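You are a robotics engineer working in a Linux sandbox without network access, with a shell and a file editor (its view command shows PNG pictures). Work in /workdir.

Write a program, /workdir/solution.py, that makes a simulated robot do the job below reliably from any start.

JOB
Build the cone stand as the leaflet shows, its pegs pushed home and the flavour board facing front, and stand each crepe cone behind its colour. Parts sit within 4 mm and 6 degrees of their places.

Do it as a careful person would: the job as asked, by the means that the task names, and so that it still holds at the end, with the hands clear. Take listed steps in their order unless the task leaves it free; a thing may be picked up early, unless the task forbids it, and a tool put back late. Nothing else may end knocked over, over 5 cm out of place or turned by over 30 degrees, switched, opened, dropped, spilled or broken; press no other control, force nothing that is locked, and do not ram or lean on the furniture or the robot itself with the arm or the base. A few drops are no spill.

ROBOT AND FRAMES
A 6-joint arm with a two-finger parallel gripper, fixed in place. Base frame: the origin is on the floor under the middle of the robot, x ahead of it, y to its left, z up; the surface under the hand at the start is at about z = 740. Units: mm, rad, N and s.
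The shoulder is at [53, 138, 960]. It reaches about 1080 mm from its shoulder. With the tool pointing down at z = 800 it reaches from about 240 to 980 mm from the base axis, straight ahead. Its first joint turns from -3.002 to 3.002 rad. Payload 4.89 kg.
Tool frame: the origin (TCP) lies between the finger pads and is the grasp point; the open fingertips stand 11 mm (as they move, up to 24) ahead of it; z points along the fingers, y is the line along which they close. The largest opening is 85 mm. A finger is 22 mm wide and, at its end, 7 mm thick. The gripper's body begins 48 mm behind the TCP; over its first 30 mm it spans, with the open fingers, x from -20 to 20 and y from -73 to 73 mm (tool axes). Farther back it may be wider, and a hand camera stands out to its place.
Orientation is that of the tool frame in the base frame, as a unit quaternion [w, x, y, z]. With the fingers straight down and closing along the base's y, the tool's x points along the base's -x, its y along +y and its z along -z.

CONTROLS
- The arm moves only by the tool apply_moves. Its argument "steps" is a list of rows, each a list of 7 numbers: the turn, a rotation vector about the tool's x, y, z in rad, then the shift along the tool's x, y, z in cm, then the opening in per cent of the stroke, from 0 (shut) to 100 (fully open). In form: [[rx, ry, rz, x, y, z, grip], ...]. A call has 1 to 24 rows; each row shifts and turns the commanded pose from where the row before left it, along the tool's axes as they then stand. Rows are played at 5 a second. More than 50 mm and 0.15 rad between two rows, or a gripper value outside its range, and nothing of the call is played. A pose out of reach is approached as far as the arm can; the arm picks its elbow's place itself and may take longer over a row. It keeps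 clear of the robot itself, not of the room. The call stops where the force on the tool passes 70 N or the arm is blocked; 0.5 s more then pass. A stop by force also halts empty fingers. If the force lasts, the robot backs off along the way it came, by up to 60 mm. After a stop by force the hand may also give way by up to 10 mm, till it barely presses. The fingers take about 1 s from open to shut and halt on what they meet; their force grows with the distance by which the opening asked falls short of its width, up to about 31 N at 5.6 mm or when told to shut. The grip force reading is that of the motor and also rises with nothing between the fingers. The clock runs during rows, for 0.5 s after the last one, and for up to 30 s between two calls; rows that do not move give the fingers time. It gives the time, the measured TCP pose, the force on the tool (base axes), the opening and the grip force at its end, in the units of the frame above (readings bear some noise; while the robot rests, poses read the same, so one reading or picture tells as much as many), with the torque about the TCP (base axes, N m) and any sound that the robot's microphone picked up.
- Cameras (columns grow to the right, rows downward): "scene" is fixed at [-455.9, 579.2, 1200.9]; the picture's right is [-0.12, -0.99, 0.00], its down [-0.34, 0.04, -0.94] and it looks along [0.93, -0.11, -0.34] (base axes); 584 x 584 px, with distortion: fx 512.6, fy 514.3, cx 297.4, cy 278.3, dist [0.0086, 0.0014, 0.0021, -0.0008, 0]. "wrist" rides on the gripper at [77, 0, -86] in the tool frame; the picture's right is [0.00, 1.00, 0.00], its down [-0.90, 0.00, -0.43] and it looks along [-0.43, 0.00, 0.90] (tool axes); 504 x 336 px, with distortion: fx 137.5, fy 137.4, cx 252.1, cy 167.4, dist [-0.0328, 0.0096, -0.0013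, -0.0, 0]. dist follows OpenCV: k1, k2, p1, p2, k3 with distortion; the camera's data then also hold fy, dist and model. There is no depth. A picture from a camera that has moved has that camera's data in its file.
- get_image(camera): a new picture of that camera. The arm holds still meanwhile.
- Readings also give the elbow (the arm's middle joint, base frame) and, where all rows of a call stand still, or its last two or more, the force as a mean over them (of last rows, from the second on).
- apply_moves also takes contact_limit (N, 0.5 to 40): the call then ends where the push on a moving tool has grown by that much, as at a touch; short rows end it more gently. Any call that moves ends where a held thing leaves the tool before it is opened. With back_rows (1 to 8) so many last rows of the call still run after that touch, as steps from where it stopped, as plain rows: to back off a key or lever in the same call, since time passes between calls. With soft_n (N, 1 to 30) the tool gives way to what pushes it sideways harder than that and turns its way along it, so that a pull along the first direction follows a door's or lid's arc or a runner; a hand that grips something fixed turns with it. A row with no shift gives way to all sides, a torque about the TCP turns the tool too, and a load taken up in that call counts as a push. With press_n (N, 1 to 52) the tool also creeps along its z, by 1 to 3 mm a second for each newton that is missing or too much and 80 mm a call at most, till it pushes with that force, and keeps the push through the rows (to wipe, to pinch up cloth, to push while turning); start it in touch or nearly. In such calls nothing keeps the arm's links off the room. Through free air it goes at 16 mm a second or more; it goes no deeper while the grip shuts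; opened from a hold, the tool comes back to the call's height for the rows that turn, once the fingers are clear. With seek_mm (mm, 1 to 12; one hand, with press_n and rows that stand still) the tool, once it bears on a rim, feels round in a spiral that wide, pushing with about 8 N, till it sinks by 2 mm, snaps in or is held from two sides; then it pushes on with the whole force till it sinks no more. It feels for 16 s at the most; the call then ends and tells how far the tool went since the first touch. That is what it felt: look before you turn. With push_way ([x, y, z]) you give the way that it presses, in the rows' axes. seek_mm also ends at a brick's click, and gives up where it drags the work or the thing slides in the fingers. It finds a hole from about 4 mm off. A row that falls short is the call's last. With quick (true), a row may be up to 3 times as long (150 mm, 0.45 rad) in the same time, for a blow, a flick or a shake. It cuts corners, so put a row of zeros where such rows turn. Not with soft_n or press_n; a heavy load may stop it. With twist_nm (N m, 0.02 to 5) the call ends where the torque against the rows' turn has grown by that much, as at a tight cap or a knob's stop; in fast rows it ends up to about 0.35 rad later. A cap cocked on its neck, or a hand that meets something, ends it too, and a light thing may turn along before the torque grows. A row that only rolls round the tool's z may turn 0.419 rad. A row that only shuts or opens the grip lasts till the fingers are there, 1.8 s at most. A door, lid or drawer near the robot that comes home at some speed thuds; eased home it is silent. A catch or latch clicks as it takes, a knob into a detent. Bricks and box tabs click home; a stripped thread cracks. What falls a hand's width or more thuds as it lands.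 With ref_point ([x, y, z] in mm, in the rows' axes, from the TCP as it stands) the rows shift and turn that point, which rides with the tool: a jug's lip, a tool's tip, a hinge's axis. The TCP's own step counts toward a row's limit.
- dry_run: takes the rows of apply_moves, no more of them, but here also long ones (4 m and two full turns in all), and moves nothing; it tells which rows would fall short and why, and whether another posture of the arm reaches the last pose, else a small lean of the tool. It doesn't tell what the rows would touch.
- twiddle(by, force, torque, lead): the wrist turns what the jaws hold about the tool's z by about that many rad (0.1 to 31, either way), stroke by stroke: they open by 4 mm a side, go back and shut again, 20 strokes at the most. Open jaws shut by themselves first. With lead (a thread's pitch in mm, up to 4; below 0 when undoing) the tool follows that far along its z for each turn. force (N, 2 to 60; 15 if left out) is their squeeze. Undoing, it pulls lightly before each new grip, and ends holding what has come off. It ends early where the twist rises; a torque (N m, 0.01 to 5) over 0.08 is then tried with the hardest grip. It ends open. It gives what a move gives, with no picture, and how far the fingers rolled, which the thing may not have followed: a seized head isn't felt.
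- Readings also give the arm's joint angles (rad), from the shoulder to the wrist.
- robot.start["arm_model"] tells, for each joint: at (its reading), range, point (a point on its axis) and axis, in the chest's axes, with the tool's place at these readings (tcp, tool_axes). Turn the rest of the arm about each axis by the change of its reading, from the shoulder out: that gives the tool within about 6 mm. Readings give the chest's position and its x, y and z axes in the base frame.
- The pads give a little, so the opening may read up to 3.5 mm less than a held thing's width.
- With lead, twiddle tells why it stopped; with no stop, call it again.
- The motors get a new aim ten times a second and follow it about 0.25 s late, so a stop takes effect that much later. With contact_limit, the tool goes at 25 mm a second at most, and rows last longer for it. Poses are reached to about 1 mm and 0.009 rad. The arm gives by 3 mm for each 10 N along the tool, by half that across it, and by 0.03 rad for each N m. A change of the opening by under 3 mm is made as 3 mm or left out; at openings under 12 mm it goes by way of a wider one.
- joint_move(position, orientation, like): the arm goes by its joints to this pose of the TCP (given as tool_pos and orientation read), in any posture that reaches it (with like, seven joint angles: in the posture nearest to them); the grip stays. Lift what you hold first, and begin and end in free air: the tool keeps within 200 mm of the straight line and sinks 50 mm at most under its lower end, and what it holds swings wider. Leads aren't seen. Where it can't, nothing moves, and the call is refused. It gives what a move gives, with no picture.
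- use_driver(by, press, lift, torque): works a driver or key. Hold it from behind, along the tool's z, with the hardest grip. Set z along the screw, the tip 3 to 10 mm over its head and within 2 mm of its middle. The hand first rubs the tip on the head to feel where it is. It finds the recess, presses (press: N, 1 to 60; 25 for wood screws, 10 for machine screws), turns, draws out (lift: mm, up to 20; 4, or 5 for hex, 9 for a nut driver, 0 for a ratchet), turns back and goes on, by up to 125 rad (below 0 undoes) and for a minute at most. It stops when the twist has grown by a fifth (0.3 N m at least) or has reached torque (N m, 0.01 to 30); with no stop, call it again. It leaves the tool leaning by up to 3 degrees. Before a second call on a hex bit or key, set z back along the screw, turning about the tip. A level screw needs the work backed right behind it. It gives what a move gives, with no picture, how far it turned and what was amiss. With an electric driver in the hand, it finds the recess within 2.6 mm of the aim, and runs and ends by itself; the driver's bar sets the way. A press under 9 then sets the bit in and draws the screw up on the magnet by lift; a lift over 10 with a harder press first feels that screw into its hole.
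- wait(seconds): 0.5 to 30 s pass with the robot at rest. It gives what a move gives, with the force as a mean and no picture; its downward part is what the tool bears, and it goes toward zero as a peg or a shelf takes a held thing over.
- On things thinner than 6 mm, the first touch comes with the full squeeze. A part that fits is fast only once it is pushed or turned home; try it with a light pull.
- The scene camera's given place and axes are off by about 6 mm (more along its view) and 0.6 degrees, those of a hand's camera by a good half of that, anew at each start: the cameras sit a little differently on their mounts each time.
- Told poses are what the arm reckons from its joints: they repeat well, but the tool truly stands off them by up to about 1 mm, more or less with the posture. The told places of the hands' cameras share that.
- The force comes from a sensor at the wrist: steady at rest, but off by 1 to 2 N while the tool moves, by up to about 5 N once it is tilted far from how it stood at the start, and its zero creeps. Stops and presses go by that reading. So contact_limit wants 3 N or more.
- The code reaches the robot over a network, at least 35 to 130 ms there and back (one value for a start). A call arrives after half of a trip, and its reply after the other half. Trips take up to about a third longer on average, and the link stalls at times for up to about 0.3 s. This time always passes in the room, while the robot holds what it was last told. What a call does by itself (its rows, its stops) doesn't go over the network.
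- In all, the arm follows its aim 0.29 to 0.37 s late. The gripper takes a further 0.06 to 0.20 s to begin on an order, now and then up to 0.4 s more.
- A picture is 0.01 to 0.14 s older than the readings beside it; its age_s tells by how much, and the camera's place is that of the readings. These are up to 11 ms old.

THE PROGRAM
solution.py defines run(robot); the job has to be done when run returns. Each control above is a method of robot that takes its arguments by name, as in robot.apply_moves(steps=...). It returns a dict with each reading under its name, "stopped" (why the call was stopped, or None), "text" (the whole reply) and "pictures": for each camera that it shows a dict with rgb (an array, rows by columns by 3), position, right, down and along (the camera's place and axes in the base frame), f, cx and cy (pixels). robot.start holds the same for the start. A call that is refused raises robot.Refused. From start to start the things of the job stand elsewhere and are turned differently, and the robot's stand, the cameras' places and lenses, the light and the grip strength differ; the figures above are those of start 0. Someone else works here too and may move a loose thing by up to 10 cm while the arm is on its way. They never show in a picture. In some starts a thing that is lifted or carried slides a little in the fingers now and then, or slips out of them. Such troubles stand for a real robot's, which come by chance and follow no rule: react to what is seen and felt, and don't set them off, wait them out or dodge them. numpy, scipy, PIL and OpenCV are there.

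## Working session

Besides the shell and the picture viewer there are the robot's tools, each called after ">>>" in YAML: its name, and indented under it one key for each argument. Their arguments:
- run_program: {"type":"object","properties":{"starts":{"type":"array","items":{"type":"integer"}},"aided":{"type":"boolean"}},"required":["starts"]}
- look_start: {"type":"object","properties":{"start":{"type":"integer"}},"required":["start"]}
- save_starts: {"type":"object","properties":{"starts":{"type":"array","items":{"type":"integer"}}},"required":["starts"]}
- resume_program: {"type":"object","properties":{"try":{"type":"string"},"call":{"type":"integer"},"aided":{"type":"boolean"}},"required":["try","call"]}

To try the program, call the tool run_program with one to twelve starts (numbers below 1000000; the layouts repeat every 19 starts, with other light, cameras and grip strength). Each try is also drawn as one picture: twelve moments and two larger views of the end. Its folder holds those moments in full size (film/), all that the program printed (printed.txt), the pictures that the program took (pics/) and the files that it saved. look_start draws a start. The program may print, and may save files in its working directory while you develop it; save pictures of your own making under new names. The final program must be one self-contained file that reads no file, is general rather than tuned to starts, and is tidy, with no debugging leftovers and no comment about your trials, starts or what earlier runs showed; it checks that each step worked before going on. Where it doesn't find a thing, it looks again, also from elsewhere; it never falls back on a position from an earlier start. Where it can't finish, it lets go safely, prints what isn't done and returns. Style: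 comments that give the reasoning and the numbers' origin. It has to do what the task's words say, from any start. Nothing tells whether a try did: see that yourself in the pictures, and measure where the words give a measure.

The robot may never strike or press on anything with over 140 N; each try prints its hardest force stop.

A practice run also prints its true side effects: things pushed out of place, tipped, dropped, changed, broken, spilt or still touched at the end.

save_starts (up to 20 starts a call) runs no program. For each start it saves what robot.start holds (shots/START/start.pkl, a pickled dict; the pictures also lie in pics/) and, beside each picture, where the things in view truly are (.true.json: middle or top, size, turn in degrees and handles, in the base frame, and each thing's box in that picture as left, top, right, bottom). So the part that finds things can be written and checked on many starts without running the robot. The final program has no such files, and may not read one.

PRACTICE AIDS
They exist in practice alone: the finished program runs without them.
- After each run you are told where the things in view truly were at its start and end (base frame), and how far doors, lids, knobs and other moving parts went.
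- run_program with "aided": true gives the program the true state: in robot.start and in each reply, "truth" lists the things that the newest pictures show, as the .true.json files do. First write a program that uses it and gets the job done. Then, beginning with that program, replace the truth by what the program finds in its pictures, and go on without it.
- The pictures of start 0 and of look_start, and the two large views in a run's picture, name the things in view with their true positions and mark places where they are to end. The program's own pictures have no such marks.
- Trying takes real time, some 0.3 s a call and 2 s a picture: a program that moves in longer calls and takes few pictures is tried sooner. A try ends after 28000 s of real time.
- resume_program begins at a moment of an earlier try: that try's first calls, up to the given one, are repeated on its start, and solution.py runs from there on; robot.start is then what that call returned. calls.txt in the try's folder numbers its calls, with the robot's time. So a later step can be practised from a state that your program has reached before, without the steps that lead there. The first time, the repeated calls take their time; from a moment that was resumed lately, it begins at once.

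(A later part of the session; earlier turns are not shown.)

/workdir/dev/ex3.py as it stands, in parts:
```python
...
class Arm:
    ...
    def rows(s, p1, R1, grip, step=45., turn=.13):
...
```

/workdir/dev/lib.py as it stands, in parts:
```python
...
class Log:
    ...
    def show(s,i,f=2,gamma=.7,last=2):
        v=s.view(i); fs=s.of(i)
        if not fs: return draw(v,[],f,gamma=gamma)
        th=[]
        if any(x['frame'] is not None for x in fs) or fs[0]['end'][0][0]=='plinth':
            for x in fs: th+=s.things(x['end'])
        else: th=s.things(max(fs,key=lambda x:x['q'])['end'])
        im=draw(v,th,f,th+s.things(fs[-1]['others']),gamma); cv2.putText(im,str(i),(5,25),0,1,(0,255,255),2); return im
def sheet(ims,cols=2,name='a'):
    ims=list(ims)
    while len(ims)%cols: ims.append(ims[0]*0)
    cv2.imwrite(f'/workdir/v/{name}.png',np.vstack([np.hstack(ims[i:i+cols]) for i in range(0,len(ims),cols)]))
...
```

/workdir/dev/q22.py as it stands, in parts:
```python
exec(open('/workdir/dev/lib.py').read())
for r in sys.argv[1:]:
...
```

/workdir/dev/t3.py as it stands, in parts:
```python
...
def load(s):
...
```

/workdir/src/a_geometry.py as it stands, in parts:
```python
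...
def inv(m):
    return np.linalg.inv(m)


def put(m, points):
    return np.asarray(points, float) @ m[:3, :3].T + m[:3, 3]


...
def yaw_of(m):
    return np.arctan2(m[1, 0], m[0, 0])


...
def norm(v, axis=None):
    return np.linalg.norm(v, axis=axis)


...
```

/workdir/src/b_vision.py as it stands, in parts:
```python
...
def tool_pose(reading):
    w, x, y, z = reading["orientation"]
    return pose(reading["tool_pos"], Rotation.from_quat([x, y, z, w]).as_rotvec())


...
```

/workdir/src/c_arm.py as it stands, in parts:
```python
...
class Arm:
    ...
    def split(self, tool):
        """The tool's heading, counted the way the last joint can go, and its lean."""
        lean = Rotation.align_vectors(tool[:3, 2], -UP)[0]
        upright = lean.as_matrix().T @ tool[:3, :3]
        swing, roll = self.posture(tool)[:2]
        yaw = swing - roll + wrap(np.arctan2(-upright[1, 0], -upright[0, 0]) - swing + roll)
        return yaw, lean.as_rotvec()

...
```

>>> run_program:
  starts: [300,301,302,303,304,305,306,307,308,309]
  aided: true

```text
start 300: the program ran to its end; ended at 1186 s after 603 calls; force stops 0; side effects: none; picture: runs/048_start300/film.png
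truly, at the start (base frame, mm): stand plinth middle [463.0, 461.0, 753.0], turned -50.0 degrees; stand cheek middle [273.0, 643.0, 825.0], turned -50.0 degrees; stand cheek middle [309.0, 600.0, 825.0], turned -50.0 degrees; cone shelf middle [242.0, 433.0, 746.0], turned -35.0 degrees; locking peg middle [57.0, 608.0, 748.0], turned 111.0 degrees; locking peg middle [619.0, 160.0, 748.0], turned -22.0 degrees; red crepe cone middle [729.0, 270.0, 814.0], turned -54.0 degrees; yellow crepe cone middle [712.0, 165.0, 814.0], turned -54.0 degrees; brown crepe cone middle [624.0, 284.0, 814.0], turned -54.0 degrees; cone shelf middle [440.0, 177.0, 746.0], turned -46.0 degrees; locking peg middle [190.0, 667.0, 748.0], turned 151.0 degrees; locking peg middle [660.0, 49.0, 748.0], turned -69.0 degrees; red crepe cone middle [773.0, 210.0, 814.0], turned -54.0 degrees; yellow crepe cone middle [668.0, 225.0, 814.0], turned -54.0 degrees; brown crepe cone middle [686.0, 329.0, 814.0], turned -54.0 degrees; flavour board middle [278.0, 800.0, 773.0], turned 45.0 degrees
truly, at the end (base frame, mm): stand plinth middle [463.0, 461.0, 753.0], turned -50.0 degrees; stand cheek middle [399.0, 554.0, 829.0], turned -50.0 degrees; stand cheek middle [542.0, 382.0, 829.0], turned -50.0 degrees; cone shelf middle [442.0, 445.0, 846.0], turned 130.0 degrees; locking peg middle [426.0, 580.0, 900.0], turned 130.0 degrees; locking peg middle [516.0, 355.0, 860.0], turned -50.0 degrees; red crepe cone middle [456.0, 544.0, 886.0], turned -30.0 degrees; yellow crepe cone middle [442.0, 445.0, 846.0], turned -14.0 degrees; brown crepe cone middle [542.0, 440.0, 886.0], turned -104.0 degrees; cone shelf middle [499.0, 492.0, 886.0], turned 130.0 degrees; locking peg middle [368.0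, 534.0, 860.0], turned 129.0 degrees; locking peg middle [572.0, 402.0, 900.0], turned -50.0 degrees; red crepe cone middle [399.0, 497.0, 846.0], turned 13.0 degrees; yellow crepe cone middle [499.0, 492.0, 886.0], turned 167.0 degrees; brown crepe cone middle [485.0, 392.0, 846.0], turned 106.0 degrees; flavour board middle [404.0, 412.0, 777.0], turned -50.0 degrees
The stand is built and filled.
built 15 cpu 244 seen 15 worst shelf 1.4 cheek 0.8 board 0.8 peg 3.1 cone 1.7 tilt 0 yrbyrb TROUBLE peg the peg is no longer where it was [178.1 674.6 788.2]|STAND 0.63 [-17.1 -11.1 0.2] 0.008|STAND 0.83 [17.3 12.9 0.4] -0.005

start 301: the program ran to its end; ended at 1524 s after 705 calls; force stops 0; side effects: none; picture: runs/048_start301/film.png
truly, at the start (base frame, mm): stand plinth middle [635.0, 509.0, 753.0], turned -42.0 degrees; stand cheek middle [419.0, 688.0, 825.0], turned -32.0 degrees; stand cheek middle [467.0, 659.0, 825.0], turned -32.0 degrees; cone shelf middle [369.0, 500.0, 746.0], turned 145.0 degrees; locking peg middle [154.0, 670.0, 748.0], turned -104.0 degrees; locking peg middle [718.0, 108.0, 748.0], turned -44.0 degrees; red crepe cone middle [888.0, 325.0, 814.0], turned -40.0 degrees; yellow crepe cone middle [897.0, 219.0, 814.0], turned -40.0 degrees; brown crepe cone middle [782.0, 313.0, 814.0], turned -40.0 degrees; cone shelf middle [614.0, 272.0, 746.0], turned -38.0 degrees; locking peg middle [278.0, 695.0, 748.0], turned 119.0 degrees; locking peg middle [731.0, 266.0, 748.0], turned -64.0 degrees; red crepe cone middle [945.0, 277.0, 814.0], turned -40.0 degrees; yellow crepe cone middle [840.0, 266.0, 814.0], turned -40.0 degrees; brown crepe cone middle [831.0, 372.0, 814.0], turned -40.0 degrees;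 flavour board middle [351.0, 785.0, 773.0], turned 68.0 degrees
truly, at the end (base frame, mm): stand plinth middle [635.0, 509.0, 753.0], turned -42.0 degrees; stand cheek middle [559.0, 592.0, 829.0], turned -42.0 degrees; stand cheek middle [725.0, 442.0, 829.0], turned -42.0 degrees; cone shelf middle [668.0, 545.0, 886.0], turned 138.0 degrees; locking peg middle [582.0, 622.0, 900.0], turned 138.0 degrees; red crepe cone middle [617.0, 591.0, 886.0], turned 125.0 degrees; yellow crepe cone middle [617.0, 490.0, 846.0], turned 4.0 degrees; brown crepe cone middle [668.0, 444.0, 846.0], turned 124.0 degrees; cone shelf middle [617.0, 490.0, 846.0], turned 138.0 degrees; locking peg middle [532.0, 567.0, 860.0], turned 138.0 degrees; red crepe cone middle [567.0, 536.0, 846.0], turned -38.0 degrees; yellow crepe cone middle [668.0, 545.0, 886.0], turned -85.0 degrees; brown crepe cone middle [718.0, 499.0, 886.0], turned -85.0 degrees; flavour board middle [584.0, 453.0, 777.0], turned -42.0 degrees
The stand is built and filled.
built 15 cpu 363 seen 15 worst shelf 1.8 cheek 0.8 board 0.5 peg 1.8 cone 2.2 tilt 0 yrbyrb DROPPED shelf the part slipped out of the fingers [368.4 499.9 937.3]|DROPPED peg the part slipped out of the fingers [271.8 671.8 846.4]|TROUBLE peg the peg is no longer where it was [728.5 96.0 787.9]

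start 302: the program ran to its end; ended at 1198 s after 653 calls; force stops 0; side effects: none; picture: runs/048_start302/film.png
truly, at the start (base frame, mm): stand plinth middle [610.0, 559.0, 753.0], turned -55.0 degrees; stand cheek middle [436.0, 783.0, 825.0], turned -32.0 degrees; stand cheek middle [483.0, 754.0, 825.0], turned -32.0 degrees; cone shelf middle [341.0, 573.0, 746.0], turned 143.0 degrees; locking peg middle [212.0, 700.0, 748.0], turned -166.0 degrees; locking peg middle [722.0, 277.0, 748.0], turned -36.0 degrees; red crepe cone middle [863.0, 389.0, 814.0], turned -37.0 degrees; yellow crepe cone middle [877.0, 284.0, 814.0], turned -37.0 degrees; brown crepe cone middle [759.0, 372.0, 814.0], turned -37.0 degrees; cone shelf middle [598.0, 314.0, 746.0], turned -45.0 degrees; locking peg middle [209.0, 779.0, 748.0], turned 163.0 degrees; locking peg middle [744.0, 184.0, 748.0], turned -78.0 degrees; red crepe cone middle [923.0, 345.0, 814.0], turned -37.0 degrees; yellow crepe cone middle [818.0, 328.0, 814.0], turned -37.0 degrees; brown crepe cone middle [804.0, 433.0, 814.0], turned -37.0 degrees; flavour board middle [318.0, 848.0, 773.0], turned 65.0 degrees
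truly, at the end (base frame, mm): stand plinth middle [610.0, 559.0, 753.0], turned -55.0 degrees; stand cheek middle [555.0, 656.0, 829.0], turned -55.0 degrees; stand cheek middle [682.0, 472.0, 829.0], turned -55.0 degrees; cone shelf middle [648.0, 585.0, 886.0], turned -55.0 degrees; locking peg middle [521.0, 638.0, 860.0], turned 125.0 degrees; locking peg middle [653.0, 447.0, 860.0], turned -56.0 degrees; red crepe cone middle [609.0, 641.0, 886.0], turned -91.0 degrees; yellow crepe cone middle [588.0, 543.0, 846.0], turned -17.0 degrees; brown crepe cone middle [626.0, 487.0, 846.0], turned 113.0 degrees; cone shelf middle [588.0, 543.0, 846.0], turned 125.0 degrees; locking peg middle [583.0, 680.0, 900.0], turned 125.0 degrees; locking peg middle [714.0, 490.0, 900.0], turned -56.0 degrees; red crepe cone middle [549.0, 599.0, 846.0], turned -60.0 degrees; yellow crepe cone middle [648.0, 585.0, 886.0], turned -91.0 degrees; brown crepe cone middle [686.0, 529.0, 886.0], turned -105.0 degrees; flavour board middle [548.0, 515.0, 777.0], turned -55.0 degrees
The stand is built and filled.
built 15 cpu 227 seen 15 worst shelf 1.1 cheek 1.2 board 0.5 peg 3.1 cone 2.2 tilt 0 yrbyrb TROUBLE shelf the shelf is no longer where it was [340.1 573.3 776.5]

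start 303: the program ran to its end; ended at 1116 s after 563 calls; force stops 0; side effects: none; picture: runs/048_start303/film.png
truly, at the start (base frame, mm): stand plinth middle [531.0, 461.0, 753.0], turned -50.0 degrees; stand cheek middle [313.0, 622.0, 825.0], turned -32.0 degrees; stand cheek middle [360.0, 592.0, 825.0], turned -32.0 degrees; cone shelf middle [326.0, 419.0, 746.0], turned -48.0 degrees; locking peg middle [103.0, 647.0, 748.0], turned 20.0 degrees; locking peg middle [732.0, 53.0, 748.0], turned -73.0 degrees; red crepe cone middle [798.0, 276.0, 814.0], turned -34.0 degrees; yellow crepe cone middle [817.0, 171.0, 814.0], turned -34.0 degrees; brown crepe cone middle [694.0, 254.0, 814.0], turned -34.0 degrees; cone shelf middle [536.0, 190.0, 746.0], turned -41.0 degrees; locking peg middle [195.0, 711.0, 748.0], turned -141.0 degrees; locking peg middle [684.0, 173.0, 748.0], turned 136.0 degrees; red crepe cone middle [859.0, 234.0, 814.0], turned -34.0 degrees; yellow crepe cone middle [756.0, 212.0, 814.0], turned -34.0 degrees; brown crepe cone middle [736.0, 317.0, 814.0], turned -34.0 degrees; flavour board middle [330.0, 788.0, 773.0], turned 77.0 degrees
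truly, at the end (base frame, mm): stand plinth middle [531.0, 461.0, 753.0], turned -50.0 degrees; stand cheek middle [468.0, 554.0, 829.0], turned -50.0 degrees; stand cheek middle [611.0, 382.0, 829.0], turned -50.0 degrees; cone shelf middle [511.0, 444.0, 846.0], turned 130.0 degrees; locking peg middle [495.0, 580.0, 900.0], turned 130.0 degrees; locking peg middle [642.0, 403.0, 900.0], turned -50.0 degrees; red crepe cone middle [525.0, 544.0, 886.0], turned -9.0 degrees; yellow crepe cone middle [511.0, 444.0, 846.0], turned -6.0 degrees; brown crepe cone middle [555.0, 392.0, 846.0], turned 124.0 degrees; cone shelf middle [568.0, 492.0, 886.0], turned 130.0 degrees; locking peg middle [437.0, 533.0, 860.0], turned 130.0 degrees; locking peg middle [585.0, 356.0, 860.0], turned -50.0 degrees; red crepe cone middle [468.0, 497.0, 846.0], turned 34.0 degrees; yellow crepe cone middle [568.0, 492.0, 886.0], turned -5.0 degrees; brown crepe cone middle [612.0, 440.0, 886.0], turned -12.0 degrees; flavour board middle [473.0, 412.0, 777.0], turned -50.0 degrees
The stand is built and filled.
built 15 cpu 215 seen 15 worst shelf 1.2 cheek 1.5 board 0.3 peg 2.0 cone 2.1 tilt 0 yrbyrb BOARD HIGH 14.63 2.53

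start 304: the program ran to its end; ended at 1143 s after 593 calls; force stops 0; side effects: none; picture: runs/048_start304/film.png
truly, at the start (base frame, mm): stand plinth middle [595.0, 458.0, 753.0], turned 132.0 degrees; stand cheek middle [383.0, 641.0, 825.0], turned -38.0 degrees; stand cheek middle [427.0, 607.0, 825.0], turned -38.0 degrees; cone shelf middle [290.0, 471.0, 746.0], turned -49.0 degrees; locking peg middle [198.0, 717.0, 748.0], turned -76.0 degrees; locking peg middle [729.0, 13.0, 748.0], turned -155.0 degrees; red crepe cone middle [841.0, 290.0, 814.0], turned -45.0 degrees; yellow crepe cone middle [840.0, 184.0, 814.0], turned -45.0 degrees; brown crepe cone middle [735.0, 289.0, 814.0], turned -45.0 degrees; cone shelf middle [583.0, 216.0, 746.0], turned -30.0 degrees; locking peg middle [285.0, 656.0, 748.0], turned 143.0 degrees; locking peg middle [750.0, 82.0, 748.0], turned -59.0 degrees; red crepe cone middle [894.0, 238.0, 814.0], turned -45.0 degrees; yellow crepe cone middle [788.0, 236.0, 814.0], turned -45.0 degrees; brown crepe cone middle [789.0, 342.0, 814.0], turned -45.0 degrees; flavour board middle [342.0, 795.0, 773.0], turned 68.0 degrees
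truly, at the end (base frame, mm): stand plinth middle [595.0, 457.0, 753.0], turned 132.0 degrees; stand cheek middle [662.0, 367.0, 829.0], turned 132.0 degrees; stand cheek middle [513.0, 534.0, 829.0], turned 132.0 degrees; cone shelf middle [560.0, 426.0, 886.0], turned 132.0 degrees; locking peg middle [482.0, 512.0, 900.0], turned 132.0 degrees; locking peg middle [636.0, 340.0, 900.0], turned -48.0 degrees; red crepe cone middle [605.0, 375.0, 886.0], turned 159.0 degrees; yellow crepe cone middle [615.0, 475.0, 846.0], turned -19.0 degrees; brown crepe cone middle [515.0, 477.0, 886.0], turned 87.0 degrees; cone shelf middle [615.0, 475.0, 846.0], turned -48.0 degrees; locking peg middle [537.0, 561.0, 860.0], turned 132.0 degrees; locking peg middle [692.0, 389.0, 860.0], turned -48.0 degrees; red crepe cone middle [660.0, 424.0, 846.0], turned -156.0 degrees; yellow crepe cone middle [560.0, 426.0, 886.0], turned 13.0 degrees; brown crepe cone middle [570.0, 526.0, 846.0], turned -66.0 degrees; cone holder middle [814.0, 263.0, 780.0], turned -45.0 degrees
The stand is built and filled.
built 15 cpu 203 seen 15 worst shelf 0.5 cheek 0.6 board 0.5 peg 2.4 cone 1.4 tilt 0 yrbyrb TROUBLE shelf the shelf is no longer where it was [289.5 471.1 776.6]|BOARD HIGH 15.70 3.40|UNBUILD cone

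start 305: the program ran to its end; ended at 1565 s after 627 calls; force stops 2, the hardest at 75 N; side effects: none; picture: runs/048_start305/film.png
truly, at the start (base frame, mm): stand plinth middle [620.0, 494.0, 753.0], turned -45.0 degrees; stand cheek middle [433.0, 675.0, 825.0], turned -23.0 degrees; stand cheek middle [485.0, 653.0, 825.0], turned -23.0 degrees; cone shelf middle [423.0, 494.0, 746.0], turned -45.0 degrees; locking peg middle [132.0, 659.0, 748.0], turned -83.0 degrees; locking peg middle [743.0, 111.0, 748.0], turned -173.0 degrees; red crepe cone middle [878.0, 322.0, 814.0], turned -39.0 degrees; yellow crepe cone middle [888.0, 216.0, 814.0], turned -39.0 degrees; brown crepe cone middle [773.0, 309.0, 814.0], turned -39.0 degrees; cone shelf middle [623.0, 252.0, 746.0], turned -37.0 degrees; locking peg middle [223.0, 615.0, 748.0], turned 111.0 degrees; locking peg middle [835.0, 142.0, 748.0], turned -174.0 degrees; red crepe cone middle [936.0, 275.0, 814.0], turned -39.0 degrees; yellow crepe cone middle [831.0, 263.0, 814.0], turned -39.0 degrees; brown crepe cone middle [821.0, 368.0, 814.0], turned -39.0 degrees; flavour board middle [382.0, 827.0, 773.0], turned 23.0 degrees
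truly, at the end (base frame, mm): stand plinth middle [626.0, 498.0, 753.0], turned -43.0 degrees; stand cheek middle [551.0, 582.0, 829.0], turned -43.0 degrees; stand cheek middle [715.0, 429.0, 829.0], turned -43.0 degrees; cone shelf middle [608.0, 479.0, 846.0], turned -43.0 degrees; locking peg middle [573.0, 610.0, 900.0], turned 137.0 degrees; locking peg middle [692.0, 399.0, 860.0], turned -43.0 degrees; red crepe cone middle [878.0, 322.0, 814.0], turned -39.0 degrees; yellow crepe cone middle [888.0, 216.0, 814.0], turned -39.0 degrees; brown crepe cone middle [773.0, 309.0, 814.0], turned -39.0 degrees; cone shelf middle [658.0, 532.0, 886.0], turned 137.0 degrees; locking peg middle [523.0, 558.0, 860.0], turned 137.0 degrees; locking peg middle [742.0, 453.0, 900.0], turned -46.0 degrees; red crepe cone middle [936.0, 275.0, 814.0], turned -39.0 degrees; yellow crepe cone middle [831.0, 263.0, 814.0], turned -39.0 degrees; brown crepe cone middle [821.0, 368.0, 814.0], turned -39.0 degrees; flavour board middle [535.0, 403.0, 744.0], turned -41.0 degrees
Stopped early: the board could not be put in its place.
Not in place: board, cone, cone, cone, cone, cone, cone.
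built 8 cpu 724 seen 15 worst shelf 0.8 cheek 0.3 board 64.6 peg 2.2 cone 307.7 tilt 90 bbbbbb MOVED peg 0.93 [-36.2 -73.2 0.0]|TROUBLE board the board did not find its groove [544.7 448.2 857.0]|DROPPED board the part slipped out of the fingers [545.0 447.8 839.5]|TROUBLE board no grip on the board is within reach [561.3 375.2 903.0]|TROUBLE board no grip on the board is within reach [590.0 417.4 887.7]|TROUBLE board no grip on the board is within reach [589.5 412.2 895.5]|TROUBLE board no grip on the board is within reach [572.1 392.1 887.2]|TROUBLE board no grip on the board is within

start 306: the program ran to its end; ended at 1197 s after 614 calls; force stops 0; side effects: none; picture: runs/048_start306/film.png
truly, at the start (base frame, mm): stand plinth middle [571.0, 527.0, 753.0], turned -43.0 degrees; stand cheek middle [333.0, 685.0, 825.0], turned -56.0 degrees; stand cheek middle [364.0, 639.0, 825.0], turned -56.0 degrees; cone shelf middle [290.0, 514.0, 746.0], turned -49.0 degrees; locking peg middle [217.0, 675.0, 748.0], turned -41.0 degrees; locking peg middle [843.0, 127.0, 748.0], turned 131.0 degrees; red crepe cone middle [847.0, 356.0, 814.0], turned -44.0 degrees; yellow crepe cone middle [847.0, 250.0, 814.0], turned -44.0 degrees; brown crepe cone middle [741.0, 353.0, 814.0], turned -44.0 degrees; cone shelf middle [557.0, 302.0, 746.0], turned 124.0 degrees; locking peg middle [262.0, 725.0, 748.0], turned -93.0 degrees; locking peg middle [742.0, 264.0, 748.0], turned -32.0 degrees; red crepe cone middle [900.0, 305.0, 814.0], turned -44.0 degrees; yellow crepe cone middle [794.0, 302.0, 814.0], turned -44.0 degrees; brown crepe cone middle [794.0, 408.0, 814.0], turned -44.0 degrees; flavour board middle [408.0, 874.0, 773.0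], turned 40.0 degrees
truly, at the end (base frame, mm): stand plinth middle [571.0, 527.0, 753.0], turned -43.0 degrees; stand cheek middle [495.0, 610.0, 829.0], turned -43.0 degrees; stand cheek middle [659.0, 458.0, 829.0], turned -43.0 degrees; cone shelf middle [602.0, 560.0, 886.0], turned 137.0 degrees; locking peg middle [518.0, 639.0, 900.0], turned 137.0 degrees; locking peg middle [687.0, 482.0, 900.0], turned -43.0 degrees; red crepe cone middle [552.0, 606.0, 886.0], turned -12.0 degrees; yellow crepe cone middle [552.0, 506.0, 846.0], turned 2.0 degrees; brown crepe cone middle [602.0, 460.0, 846.0], turned 119.0 degrees; cone shelf middle [552.0, 506.0, 846.0], turned -43.0 degrees; locking peg middle [467.0, 585.0, 860.0], turned 137.0 degrees; locking peg middle [638.0, 428.0, 860.0], turned -43.0 degrees; red crepe cone middle [502.0, 552.0, 846.0], turned -43.0 degrees; yellow crepe cone middle [602.0, 560.0, 886.0], turned -88.0 degrees; brown crepe cone middle [652.0, 514.0, 886.0], turned -88.0 degrees; flavour board middle [519.0, 471.0, 777.0], turned -43.0 degrees
The stand is built and filled.
built 15 cpu 253 seen 15 worst shelf 1.8 cheek 1.1 board 0.4 peg 2.4 cone 2.4 tilt 0 yrbyrb

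start 307: the program ran to its end; ended at 1363 s after 678 calls; force stops 0; side effects: none; picture: runs/048_start307/film.png
truly, at the start (base frame, mm): stand plinth middle [517.0, 368.0, 753.0], turned 131.0 degrees; stand cheek middle [333.0, 558.0, 825.0], turned -47.0 degrees; stand cheek middle [371.0, 517.0, 825.0], turned -47.0 degrees; cone shelf middle [307.0, 361.0, 746.0], turned -43.0 degrees; locking peg middle [85.0, 541.0, 748.0], turned -69.0 degrees; locking peg middle [570.0, 6.0, 748.0], turned -23.0 degrees; red crepe cone middle [819.0, 180.0, 814.0], turned -48.0 degrees; yellow crepe cone middle [813.0, 74.0, 814.0], turned -48.0 degrees; brown crepe cone middle [713.0, 183.0, 814.0], turned -48.0 degrees; cone shelf middle [537.0, 129.0, 746.0], turned -43.0 degrees; locking peg middle [193.0, 523.0, 748.0], turned 135.0 degrees; locking peg middle [681.0, 93.0, 748.0], turned -17.0 degrees; red crepe cone middle [869.0, 126.0, 814.0], turned -48.0 degrees; yellow crepe cone middle [763.0, 129.0, 814.0], turned -48.0 degrees; brown crepe cone middle [769.0, 235.0, 814.0], turned -48.0 degrees; flavour board middle [342.0, 703.0, 773.0], turned 19.0 degrees
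truly, at the end (base frame, mm): stand plinth middle [517.0, 368.0, 753.0], turned 131.0 degrees; stand cheek middle [582.0, 277.0, 829.0], turned 131.0 degrees; stand cheek middle [436.0, 446.0, 829.0], turned 131.0 degrees; cone shelf middle [536.0, 385.0, 846.0], turned -49.0 degrees; locking peg middle [405.0, 424.0, 900.0], turned 131.0 degrees; locking peg middle [556.0, 250.0, 900.0], turned -49.0 degrees; red crepe cone middle [525.0, 285.0, 886.0], turned 158.0 degrees; yellow crepe cone middle [536.0, 385.0, 846.0], turned -4.0 degrees; brown crepe cone middle [436.0, 388.0, 886.0], turned 86.0 degrees; cone shelf middle [480.0, 337.0, 886.0], turned -49.0 degrees; locking peg middle [461.0, 473.0, 860.0], turned 131.0 degrees; locking peg middle [612.0, 298.0, 860.0], turned -49.0 degrees; red crepe cone middle [581.0, 334.0, 846.0], turned -157.0 degrees; yellow crepe cone middle [480.0, 337.0, 886.0], turned -83.0 degrees; brown crepe cone middle [492.0, 437.0, 846.0], turned -70.0 degrees
The stand is built and filled.
built 15 cpu 294 seen 15 worst shelf 1.5 cheek 0.9 board 1.4 peg 1.9 cone 1.8 tilt 0 yrbyrb DROPPED shelf the part slipped out of the fingers [305.7 360.1 900.8]|TROUBLE shelf the shelf is no longer where it was [536.4 128.5 776.1]|UNBUILD cone

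start 308: the program ran to its end; ended at 1075 s after 577 calls; force stops 0; side effects: none; picture: runs/048_start308/film.png
truly, at the start (base frame, mm): stand plinth middle [530.0, 400.0, 753.0], turned -40.0 degrees; stand cheek middle [345.0, 584.0, 825.0], turned -55.0 degrees; stand cheek middle [377.0, 538.0, 825.0], turned -55.0 degrees; cone shelf middle [283.0, 376.0, 746.0], turned -62.0 degrees; locking peg middle [144.0, 510.0, 748.0], turned 62.0 degrees; locking peg middle [649.0, -23.0, 748.0], turned 87.0 degrees; red crepe cone middle [789.0, 187.0, 814.0], turned -32.0 degrees; yellow crepe cone middle [811.0, 84.0, 814.0], turned -32.0 degrees; brown crepe cone middle [686.0, 162.0, 814.0], turned -32.0 degrees; cone shelf middle [535.0, 146.0, 746.0], turned 133.0 degrees; locking peg middle [187.0, 562.0, 748.0], turned 137.0 degrees; locking peg middle [568.0, 8.0, 748.0], turned -43.0 degrees; red crepe cone middle [851.0, 148.0, 814.0], turned -32.0 degrees; yellow crepe cone middle [748.0, 123.0, 814.0], turned -32.0 degrees; brown crepe cone middle [726.0, 227.0, 814.0], turned -32.0 degrees; flavour board middle [276.0, 666.0, 773.0], turned 14.0 degrees
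truly, at the end (base frame, mm): stand plinth middle [530.0, 400.0, 753.0], turned -40.0 degrees; stand cheek middle [450.0, 479.0, 829.0], turned -40.0 degrees; stand cheek middle [623.0, 337.0, 829.0], turned -40.0 degrees; cone shelf middle [513.0, 380.0, 846.0], turned 140.0 degrees; locking peg middle [472.0, 510.0, 900.0], turned 140.0 degrees; locking peg middle [649.0, 363.0, 900.0], turned -38.0 degrees; red crepe cone middle [508.0, 480.0, 886.0], turned 3.0 degrees; yellow crepe cone middle [513.0, 380.0, 846.0], turned 93.0 degrees; brown crepe cone middle [566.0, 336.0, 847.0], turned 137.0 degrees; cone shelf middle [561.0, 437.0, 886.0], turned -39.0 degrees; locking peg middle [424.0, 453.0, 860.0], turned 138.0 degrees; locking peg middle [602.0, 306.0, 860.0], turned -41.0 degrees; red crepe cone middle [461.0, 423.0, 846.0], turned 46.0 degrees; yellow crepe cone middle [561.0, 437.0, 886.0], turned 5.0 degrees; brown crepe cone middle [613.0, 394.0, 886.0], turned -1.0 degrees; flavour board middle [482.0, 341.0, 777.0], turned -40.0 degrees
The stand is built and filled.
built 15 cpu 206 seen 15 worst shelf 1.2 cheek 1.5 board 1.2 peg 2.0 cone 2.4 tilt 1 yrbyrb TROUBLE shelf the shelf is no longer where it was [533.9 147.1 776.8]|SWUNG cone 1.01|TROUBLE cone the cone could not be lined up [457.9 423.1 1005.9]

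start 309: the program ran to its end; ended at 987 s after 533 calls; force stops 0; side effects: none; picture: runs/048_start309/film.png
truly, at the start (base frame, mm): stand plinth middle [525.0, 525.0, 753.0], turned -54.0 degrees; stand cheek middle [317.0, 700.0, 825.0], turned -44.0 degrees; stand cheek middle [357.0, 661.0, 825.0], turned -44.0 degrees; cone shelf middle [273.0, 468.0, 746.0], turned -45.0 degrees; locking peg middle [157.0, 741.0, 748.0], turned 16.0 degrees; locking peg middle [664.0, 213.0, 748.0], turned -70.0 degrees; red crepe cone middle [776.0, 358.0, 814.0], turned -30.0 degrees; yellow crepe cone middle [802.0, 255.0, 814.0], turned -30.0 degrees; brown crepe cone middle [674.0, 329.0, 814.0], turned -30.0 degrees; cone shelf middle [530.0, 245.0, 746.0], turned -43.0 degrees; locking peg middle [132.0, 672.0, 748.0], turned 147.0 degrees; locking peg middle [757.0, 120.0, 748.0], turned 105.0 degrees; red crepe cone middle [840.0, 321.0, 814.0], turned -30.0 degrees; yellow crepe cone middle [738.0, 292.0, 814.0], turned -30.0 degrees; brown crepe cone middle [712.0, 395.0, 814.0], turned -30.0 degrees; flavour board middle [310.0, 813.0, 773.0], turned 55.0 degrees
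truly, at the end (base frame, mm): stand plinth middle [525.0, 525.0, 753.0], turned -54.0 degrees; stand cheek middle [466.0, 621.0, 829.0], turned -54.0 degrees; stand cheek middle [598.0, 441.0, 829.0], turned -54.0 degrees; cone shelf middle [502.0, 509.0, 846.0], turned 126.0 degrees; locking peg middle [494.0, 645.0, 900.0], turned 126.0 degrees; locking peg middle [570.0, 416.0, 860.0], turned -54.0 degrees; red crepe cone middle [521.0, 608.0, 886.0], turned -9.0 degrees; yellow crepe cone middle [502.0, 509.0, 846.0], turned 81.0 degrees; brown crepe cone middle [542.0, 454.0, 846.0], turned 125.0 degrees; cone shelf middle [561.0, 553.0, 886.0], turned 126.0 degrees; locking peg middle [434.0, 603.0, 860.0], turned 126.0 degrees; locking peg middle [630.0, 459.0, 900.0], turned -54.0 degrees; red crepe cone middle [462.0, 565.0, 846.0], turned 35.0 degrees; yellow crepe cone middle [561.0, 553.0, 886.0], turned -9.0 degrees; brown crepe cone middle [602.0, 498.0, 886.0], turned -12.0 degrees; flavour board middle [464.0, 480.0, 777.0], turned -54.0 degrees
The stand is built and filled.
built 15 cpu 141 seen 15 worst shelf 2.1 cheek 1.3 board 0.6 peg 2.6 cone 2.3 tilt 0 yrbyrb
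```

```bash
cd /workdir; awk '/== point .* board/{f=1} f' runs/048_start305/trace.txt | cut -c1-150 | head -100
```

```text
== point 8 board call 302 t 551.40
#65 #66 #67 #68 spot board 0.96 [-0.3 1.3 0.0]
patches [0.8 0.5 0.4] [-0.1 -1.6 -0.1]
patches [0.329 0.335 0.307] [-0.019 -0.001 0.020]
patches [0.320 0.368 0.336] [0.014 0.003 -0.012]
patches [0.332 0.419 0.390] [-0.016 -0.188 -0.063]
colours (red yellow brown)
plan board 8.10 0.000 [-0.0 0.0 -1.0] 0
#69 spot board 0.95 [0.027 -0.046 0.000]
#70 spot board 0.98 [-0.205 0.321 0.000]
gripped 7.90 43.70 [0.500 -0.200 0.100]
lifted 7.90 [0.3 0.3 -0.6]
#71 #72 stand 0.88 [0.0 1.2 -0.7] -0.000
#73 stand 0.79 [0.138 -0.211 0.404] -0.001
poke False -13.10 [-2.3 -3.1 -2.0] [0.340 -0.120 0.220]
felt -2.01
centred [0.0 -0.5 0.1] [0.015 -0.012 0.010]
poke False -2.30 [1.1 -0.1 1.6] [0.120 0.140 0.080]
#74 stand 0.90 [1.2 5.2 -1.1] 0.021
#75 stand 0.84 [-0.3 0.3 0.6] 0.001
poke False -9.80 [-2.4 -2.2 -0.3] [0.160 -0.150 0.160]
felt 0.80
centred [0.061 -0.020 0.041] [0.014 -0.001 0.009]
poke False -3.90 [1.5 -0.1 -1.0] [0.070 0.040 -0.070]
centred [0.167 0.054 0.066] [-0.003 -0.009 -0.000]
poke False -0.80 [1.5 0.0 1.0] [0.200 0.240 0.020]
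#76 stand 0.89 [0.4 0.7 -0.4] 0.005
#77 stand 0.84 [-0.076 0.081 0.444] 0.000
poke False -10.40 [-1.3 -2.6 -1.4] [0.310 -0.080 0.120]
felt 0.91
centred [0.216 -0.370 0.398] [0.013 0.001 0.004]
poke False -7.50 [1.0 0.0 -0.4] [-0.140 -0.020 0.000]
centred [0.3 0.5 0.7] [0.005 -0.001 0.005]
poke False 0.10 [1.9 0.6 1.6] [0.060 -0.110 0.070]
#78 stand 0.89 [-0.121 0.074 -0.384] -0.001
#79 stand 0.83 [0.246 0.076 0.360] 0.001
poke False -15.70 [-0.5 -2.6 -0.7] [0.100 -0.210 0.160]
felt -4.10
stopped stopped in row 2: the force on the tool passed its limit at 75 N (the readings are from after the st
centred [0.9 4.0 8.5] [0.066 0.009 0.000]
poke False 0.10 [1.7 -0.1 1.0] [0.090 -0.100 -0.070]
stopped stopped in row 3: the force on the tool passed its limit at 73 N (the readings are from after the st
centred [0.8 3.3 7.9] [0.041 0.004 -0.001]
poke False 0.10 [1.2 0.8 1.0] [0.040 -0.170 -0.040]
TROUBLE board the board did not find its groove [544.7 448.2 857.0]
== point 9 board call 409 t 714.70
#80 stand 0.90 [-0.079 -0.278 -0.328] -0.001
#81 stand 0.85 [-0.030 0.279 0.217] 0.000
stopped stopped in row 2: the held thing left the tool; the commanded pose is now the measured one
DROPPED board the part slipped out of the fingers [545.0 447.8 839.5]
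== point 10 board call 418 t 727.00
searching board [567.9 435.3 769.8]
#82 #83 #84 #85 stand 0.91 [0.3 -1.1 0.1] -0.000
locate board [73.4 70.6 530.4 398.1 767.6 0.0 0.6 -0.8] [64.7 71.8 527.6 395.4 771.9 -0.0 -0.5 -0.9] [59.9 60.8 643.8 574.4 849.9 0.7 0.6 0.2]
#86 #87 #88 #89 stand 0.87 [0.2 0.7 -0.1] 0.000
locate board [87.7 63.7 552.8 423.0 744.3 0.0 -1.0 0.0] [87.7 63.7 552.8 423.0 744.3 0.0 1.0 0.0] [84.1 63.6 552.8 423.0 744.2 0.0 -1.0 0.0]
patches [0.5 0.4 0.8] [0.1 -0.9 0.1]
patches [0.148 0.145 0.152] [0.036 0.038 0.032]
found [552.8 423.0 744.3] [0.0 -1.0 0.0] truth (535.00 403.00 744.00) 90
plan board inf None None 80
TROUBLE board no grip on the board is within reach [561.3 375.2 903.0]
== point 11 board call 435 t 773.10
searching board [552.8 423.0 744.3]
#90 #91 #92 #93 stand 0.91 [-0.099 -0.319 -0.217] -0.000
locate board [90.2 63.1 552.6 422.8 744.3 0.0 -1.0 0.0] [90.1 63.1 552.6 422.8 744.3 0.0 1.0 0.0] [90.1 63.1 552.6 422.8 744.3 0.0 -1.0 0.0]
#94 #95 #96 #97 stand 0.85 [-0.058 0.210 0.082] 0.000
locate board [85.8 57.2 552.8 423.1 751.0 0.0 -1.0 -0.2] [85.8 56.8 552.8 423.1 751.5 0.0 -1.0 -0.2] [85.4 56.9 552.7 423.1 751.3 -0.0 1.0 -0.2]
patches [0.5 0.5 0.8] [0.1 -0.7 0.1]
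patches [0.217 0.274 0.303] [0.048 0.010 0.016]
found [552.8 423.1 751.0] [0.0 -1.0 -0.2] truth (535.00 403.00 744.00) 90
plan board inf None None 80
TROUBLE board no grip on the board is within reach [590.0 417.4 887.7]
== point 12 board call 459 t 889.40
searching board [552.8 423.1 751.0]
#98 #99 #100 #101 stand 0.90 [0.054 -0.346 0.041] 0.000
locate board [87.6 56.0 552.8 423.1 751.9 0.0 -1.0 -0.3] [86.1 54.9 553.4 423.1 758.6 0.0 -0.9 -0.3] [62.8 75.7 530.5 397.2 767.5 -0.0 0.1 -1.0]
#102 #103 #104 #105 stand 0.88 [0.057 0.325 0.084] 0.000
locate board [84.8 55.5 552.8 423.0 751.5 -0.0 1.0 -0.3] [83.4 56.9 552.8 423.1 749.6 0.0 -1.0 -0.2] [82.4 55.4 552.7 422.8 752.8 0.0 -1.0 -0.3]
patches [0.4 0.4 0.8] [0.1 -0.8 0.1]
patches [0.224 0.281 0.263] [0.053 0.029 0.006]
found [552.8 423.0 751.5] [0.0 -1.0 -0.3] truth (535.00 403.00 744.00) 90
plan board inf None None 80
TROUBLE board no grip on the board is within reach [589.5 412.2 895.5]
== point 13 board call 479 t 972.70
searching board [552.8 423.0 751.5]
#106 #107 #108 #109 stand 0.90 [0.002 -0.388 -0.075] -0.000
locate board [102.2 76.9 536.0 403.7 744.3 0.0 1.0 0.0] [98.5 76.8 536.0 403.8 744.7 -0.0 1.0 0.0] [85.9 56.5 552.7 422.9 751.7 -0.0 -1.0 -0.2]
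#110 #111 #112 #113 stand 0.86 [-0.1 0.6 -0.1] -0.001
locate board [100.9 63.8 536.1 403.9 744.3 0.0 1.0 0.0] [97.7 64.8 536.2 403.9 743.5 -0.0 1.0 0.0] [77.0 57.0 552.9 423.0 751.8 -0.0 1.0 -0.3]
patches [0.7 0.5 0.4] [0.1 -0.9 0.1]
patches [0.293 0.291 0.255] [0.096 0.091 0.136]
found [536.1 403.9 744.3] [0.0 -1.0 0.0] truth (535.00 403.00 744.00) 90
plan board inf None None 80
TROUBLE board no grip on the board is within reach [572.1 392.1 887.2]
== point 14 board call 501 t 1058.70
searching board [536.1 403.9 744.3]
#114 #115 #116 #117 stand 0.92 [0.0 -0.5 -0.0] 0.001
locate board [104.0 76.3 535.9 403.7 744.3 0.0 -1.0 0.0] [100.0 76.3 535.9 403.7 744.5 0.0 -1.0 0.0] [83.6 55.7 552.7 422.4 757.5 0.0 -0.9 -0.4]
#118 #119 #120 #121 stand 0.87 [0.076 0.489 0.148] -0.001
locate board [98.5 64.0 536.1 403.8 744.3 0.0 -1.0 0.0] [94.3 64.9 536.1 403.8 743.8 0.0 -1.0 -0.0] [80.9 66.8 536.5 404.1 751.4 0.0 -1.0 -0.3]
```

```bash
cd /workdir && for r in 300 301 302 303 304 306 307 308 309; do echo -n "$r: "; awk '/== point .* board/{f=1} /== point .* cone/{f=0} f' runs/048_start$r/trace.txt | grep -E "^(plan|poke|felt|centred|wall|in|board top)|stand" | sed -e 's/#[0-9]* //g' | cut -c1-70 | tr '\n' '|' | cut -c1-700; echo; done; python3 - <<'EOF'
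exec(open('/workdir/dev/lib.py').read())
L=Log('048_start305')
for i in range(69,82):
    p,r,T=L.d['views'][i]; tool=tool_pose(r)
    b=[t for t in T if 'board' in t['name']]; P=[t for t in T if 'plinth' in t['name']]
    if b: print(i, put(inv(tool),b[0]['centre']), b[0]['yaw'],b[0]['tilt'], '%.1f'%np.degrees(yaw_of(tool)), P and (P[0]['centre'],P[0]['yaw']), r['width'])
sheet([L.show(i,1) for i in (71,73,74,79)],2)
EOF
```

```text
300: plan board 8.10 0.000 [-0.0 0.0 -1.0] 0|stand 0.88 [-0.3 0.8 0.1] -0.002|stand 0.82 [-0.011 0.408 0.173] 0.002|poke False -10.70 [-0.100 -0.400 -0.400] [0.040 0.060 0.010]|felt 0.48|centred [0.316 0.286 0.105] [0.004 0.008 0.005]|poke True -9.80 [-0.7 -1.0 -0.8] [0.070 -0.040 0.030]|wall [0.1 -0.9 19.7] [-0.9 -2.4 -0.7] [-0.060 0.090 0.130]|poke True -3.80 [0.3 -2.1 -1.8] [-0.080 -0.210 -0.100]|in [-0.9 0.5 13.9] [0.3 -2.1 -1.8] [-0.140 -0.120 0.030]|stand 0.93 [0.9 -0.7 0.1] 0.000|board top -0.17 -0.069|

301: plan board 8.10 0.000 [-0.0 0.0 -1.0] 0|stand 0.84 [0.7 -0.5 -0.2] -0.000|stand 0.75 [0.167 -0.215 -0.246] -0.004|poke False -11.30 [-0.6 0.3 0.7] [0.030 0.020 0.020]|felt -0.46|centred [-0.385 0.176 0.480] [-0.003 -0.001 0.002]|poke True -9.30 [-1.4 -1.2 -0.4] [0.130 0.050 0.120]|wall [-0.3 -0.7 19.5] [-1.4 -1.5 -0.8] [-0.200 -0.060 0.080]|poke True -3.80 [-0.9 -0.8 -0.7] [-0.010 -0.020 0.070]|in [-0.6 0.5 13.8] [-0.9 -0.8 -0.7] [-0.210 -0.080 0.150]|stand 0.88 [-1.2 0.4 -0.3] 0.008|board top -0.37 -0.27|

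302: plan board 8.10 0.000 [-0.0 0.0 -1.0] 0|stand 0.87 [0.0 -0.6 0.7] 0.002|stand 0.84 [0.103 -0.161 0.294] -0.001|poke False -11.60 [0.400 -0.200 0.300] [0.020 0.010 -0.020]|felt -0.20|centred [0.7 0.3 -0.1] [-0.000 -0.001 0.002]|poke False -6.70 [-0.7 0.1 0.2] [0.020 -0.170 -0.030]|stand 0.90 [-0.007 0.023 -0.127] 0.001|stand 0.84 [0.331 -0.113 -0.052] -0.002|poke False -12.10 [0.3 0.0 0.6] [-0.010 0.070 0.010]|felt -0.11|centred [-0.074 0.066 -0.226] [-0.006 0.007 0.005]|poke True -8.70 [0.9 0.9 0.6] [0.100 -0.160 -0.070]|wall [0.3 0.8 20.8] [3.0 0.0 2.9] [0.130 -0.240 -0.030]|poke False -2.40 [0.2 0.1 1.4] [-0.180 0.060 0.080]|in [-1.2 1.3 16.8] [0.2 0.1 1.4] [-0.050 -0.180 0.050]|stand 0.94

303: plan board 8.10 0.000 [-0.0 0.0 -1.0] 0|stand 0.83 [0.257 -0.431 -0.174] -0.002|stand 0.77 [-0.070 0.111 -0.133] 0.001|poke False -3.50 [0.3 -0.3 -1.1] [0.000 0.020 -0.010]|felt 7.87|centred [0.101 -0.329 0.123] [0.001 -0.004 0.003]|poke True -9.40 [0.2 -0.1 -1.2] [0.020 0.020 0.000]|wall [-0.4 -0.7 19.5] [0.5 -0.2 -1.2] [0.070 0.060 0.020]|poke True -3.60 [-0.500 -0.500 -0.400] [-0.070 -0.050 -0.060]|in [-0.6 -0.7 14.1] [-0.500 -0.500 -0.400] [0.000 0.010 -0.040]|stand 0.93 [-0.8 -0.1 -0.0] 0.003|board top 14.63 2.53|board top -0.77 -0.87|

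304: plan board 8.10 0.000 [-0.0 0.0 -1.0] 0|stand 0.80 [0.384 0.498 -0.157] 0.001|stand 0.77 [0.052 -0.021 0.121] -0.000|poke False -1.00 [0.7 0.8 0.6] [-0.090 0.020 0.020]|felt 9.89|centred [0.6 0.5 -0.2] [-0.003 0.004 -0.000]|poke True -9.50 [0.9 0.8 0.8] [-0.050 0.190 0.010]|wall [-1.0 -0.7 20.1] [0.0 0.9 1.1] [-0.130 -0.060 0.030]|poke True -4.50 [0.9 -0.6 0.9] [0.170 0.200 0.000]|in [-1.0 -0.1 13.4] [0.9 -0.6 0.9] [0.040 0.140 0.030]|stand 0.78 [0.239 -0.043 -0.202] -0.001|board top 15.70 3.40|board top 0.20 -0.003|

306: plan board 12.10 4.00 [-0.0 0.0 -1.0] 0|stand 0.82 [-0.8 -0.1 0.2] 0.001|stand 0.69 [-0.192 -0.024 0.263] 0.002|poke False -12.50 [1.0 1.3 1.2] [0.020 0.010 0.010]|felt -0.86|centred [-0.052 -0.104 0.227] [0.001 0.006 -0.001]|poke False -4.70 [0.4 1.4 1.0] [0.040 -0.010 0.000]|stand 0.85 [0.289 0.083 -0.405] -0.001|stand 0.65 [-0.283 -0.027 0.360] 0.002|poke False -11.30 [0.8 1.3 0.9] [-0.070 0.010 0.000]|felt 0.28|centred [0.012 -0.144 -0.078] [0.004 -0.001 0.002]|poke True -8.70 [2.7 2.7 1.4] [0.190 -0.090 -0.090]|wall [0.3 0.9 19.5] [3.9 2.6 1.2] [0.010 -0.060 -0.160]|poke True -2.50 [4.8 4.8 -0.1] [0.140 0.050 -0.050]|in [-1.7 1.4 13.6] [4.8 4.8 -0.1] [0.150 -0.010 -0.210]|stand 0.87 [0.

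307: plan board 8.10 0.000 [-0.0 0.0 -1.0] 0|stand 0.87 [0.039 0.058 0.240] 0.005|stand 0.90 [0.186 -0.128 0.113] -0.000|poke False -12.10 [-0.200 0.200 0.300] [0.040 -0.070 0.020]|felt -0.62|centred [-0.267 0.334 -0.026] [0.005 -0.004 -0.004]|poke True -9.80 [0.6 0.2 -0.6] [0.130 0.000 -0.070]|wall [-0.2 -1.3 19.8] [3.4 -0.1 -1.1] [0.030 -0.290 -0.150]|poke True -4.10 [4.4 -0.2 -1.7] [-0.190 -0.200 0.290]|in [0.3 0.2 13.6] [4.4 -0.2 -1.7] [-0.160 -0.490 0.140]|stand 0.83 [0.078 0.201 0.103] 0.001|board top -0.96 -0.86|

308: plan board 8.10 0.000 [-0.0 0.0 -1.0] 0|stand 0.88 [0.097 0.423 0.325] 0.001|stand 0.81 [0.111 -0.237 0.104] -0.001|poke False -11.50 [-1.1 -0.2 0.5] [0.060 -0.040 -0.010]|felt -0.004|centred [-0.6 0.1 -0.9] [-0.001 0.002 0.002]|poke True -9.00 [-0.9 -0.1 0.4] [0.100 -0.130 -0.020]|wall [0.7 -0.6 20.5] [2.9 -3.3 0.2] [0.000 -0.130 -0.040]|poke True -4.70 [3.4 -2.9 0.1] [-0.040 -0.200 -0.090]|in [0.4 0.5 13.8] [3.4 -2.9 0.1] [-0.040 -0.330 -0.130]|stand 0.92 [0.8 0.0 0.1] -0.004|board top -0.35 -0.35|

309: plan board 8.10 0.000 [-0.0 0.0 -1.0] 0|stand 0.86 [-0.4 0.7 0.3] 0.000|stand 0.85 [-0.038 -0.487 -0.017] -0.001|poke False -11.30 [0.400 0.400 0.100] [0.080 0.010 -0.030]|felt 0.009|centred [-0.072 -0.148 -0.030] [0.001 0.001 -0.001]|poke True -8.30 [1.1 0.9 2.4] [0.150 -0.080 -0.070]|wall [1.4 -0.1 20.8] [4.6 -2.4 3.9] [-0.070 -0.160 -0.050]|poke True -3.40 [5.9 -3.5 6.0] [-0.320 -0.280 0.070]|in [1.0 0.5 15.7] [5.9 -3.5 6.0] [-0.390 -0.440 0.020]|stand 0.95 [0.7 0.5 -0.3] 0.000|board top 0.31 0.21|

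69 [-23.76  39.55 131.83] 23.0 0 -157.4 ([620.0, 494.0, 753.0], -45.0) 21.6
70 [-23.76  39.7   61.63] 23.0 0 -157.4 ([620.0, 494.0, 753.0], -45.0) 21.6
71 [-23.78   0.96  38.1 ] 23.0 0 -156.9 ([620.0, 494.0, 753.0], -45.0) 7.9
72 [-20.59  -0.05  47.35] -45.0 9 135.1 ([620.0, 494.0, 753.0], -45.0) 7.9
73 [-20.74  -0.61  47.36] -45.0 9 135.1 ([620.0, 494.0, 753.0], -45.0) 7.9
74 [-22.56  -0.59  47.76] -45.0 6 135.0 ([625.0, 498.0, 753.0], -43.0) 7.9
75 [-22.83  -0.7   47.56] -43.0 6 136.3 ([625.0, 498.0, 753.0], -43.0) 7.9
76 [-23.26  -0.62  48.73] -43.0 6 136.4 ([626.0, 498.0, 753.0], -43.0) 7.9
77 [-23.59  -0.54  48.65] -43.0 5 136.9 ([626.0, 498.0, 753.0], -43.0) 7.9
78 [-23.27  -1.84  50.24] -43.0 5 136.5 ([626.0, 498.0, 753.0], -43.0) 7.9
79 [-23.28  -1.69  50.64] -43.0 5 136.5 ([626.0, 498.0, 753.0], -43.0) 7.9
80 [-23.61  -7.04  52.31] -43.0 16 136.7 ([626.0, 498.0, 753.0], -43.0) 8.3
81 [-23.46  -7.46  52.21] -43.0 16 136.7 ([626.0, 498.0, 753.0], -43.0) 8.3
```

View /workdir/v/a.png

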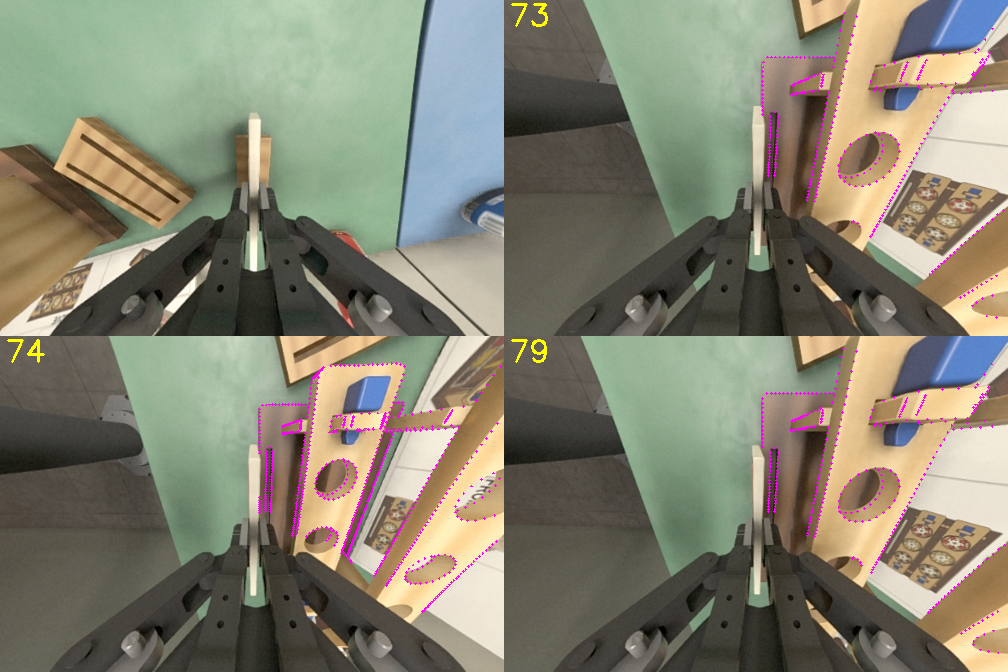

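```bash
cd /workdir && cat > dev/q23.py <<'EOF'
exec(open('/workdir/dev/lib.py').read())
import re
for f in sorted(glob.glob('/workdir/runs/04[28]*/log.pkl')):
    d=pickle.load(open(f,'rb')); P=d['points']; out=[]
    for a,b in zip(P,P[1:]):
        name=a['tag']; rows=[]
        for p,r,T in d['views'][a['view']:b['view']]:
            W={'cheek':26,'shelf':56,'peg':16,'board':8,'cone':49.5}[name]
            if abs(r['width']-W)>2.5 or not T: continue
            tool=tool_pose(r); C=[t for t in T if (name if name!='cone' else 'crepe') in t['name'] and 'holder' not in t['name']]
            if not C: continue
            t=min(C,key=lambda t:norm(tool[:3,3]-t['centre'])); q=put(inv(tool),t['centre'])
            if norm(q)<140: rows.append((r['time_s'],q,t['tilt']))
        for u,v in zip(rows,rows[1:]):
            if norm(v[1]-u[1])>3.5 : out.append('%s %.0f t%.0f-%.0f tilt%d'%(name,norm(v[1]-u[1]),u[0]-rows[0][0],v[0]-rows[0][0],v[2]))
    print(f.split('/')[3],out,[l.split()[1] for l in d['text'] if l.startswith('DROPPED')])
EOF
python3 dev/q23.py; grep -h "^felt" runs/03[3-9]*/trace.txt runs/04*/trace.txt | awk '{printf "%.0f ", $2}'
```

```text
042_start224 [] []
042_start23 ['cone 9 t0-4 tilt1', 'cone 17 t0-7 tilt1'] ['shelf']
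042_start254 ['cone 7 t0-7 tilt1'] []
042_start256 ['shelf 5 t12-17 tilt0'] ['shelf']
042_start269 [] []
042_start271 ['cone 4 t0-8 tilt2'] []
042_start283 [] []
042_start298 ['cheek 6 t0-5 tilt0'] ['peg']
048_start300 [] []
048_start301 [] ['shelf', 'peg']
048_start302 [] []
048_start303 [] []
048_start304 ['cheek 5 t0-10 tilt1', 'shelf 7 t19-30 tilt2', 'shelf 5 t0-9 tilt3', 'board 5 t0-7 tilt4'] []
048_start305 ['board 10 t0-7 tilt9'] ['board']
048_start306 [] []
048_start307 [] ['shelf']
048_start308 ['cheek 5 t7-21 tilt0', 'cone 21 t0-9 tilt1', 'cone 4 t9-16 tilt1', 'cone 5 t18-21 tilt2'] []
048_start309 [] []
-0 -1 -0 -0 -1 -0 0 -0 -0 0 -0 -0 -0 -0 -1 -1 -1 0 -0 -0 -0 -0 0 -0 -0 -0 8 10 -2 1 1 -4 -1 0 -1 -0 0 
```

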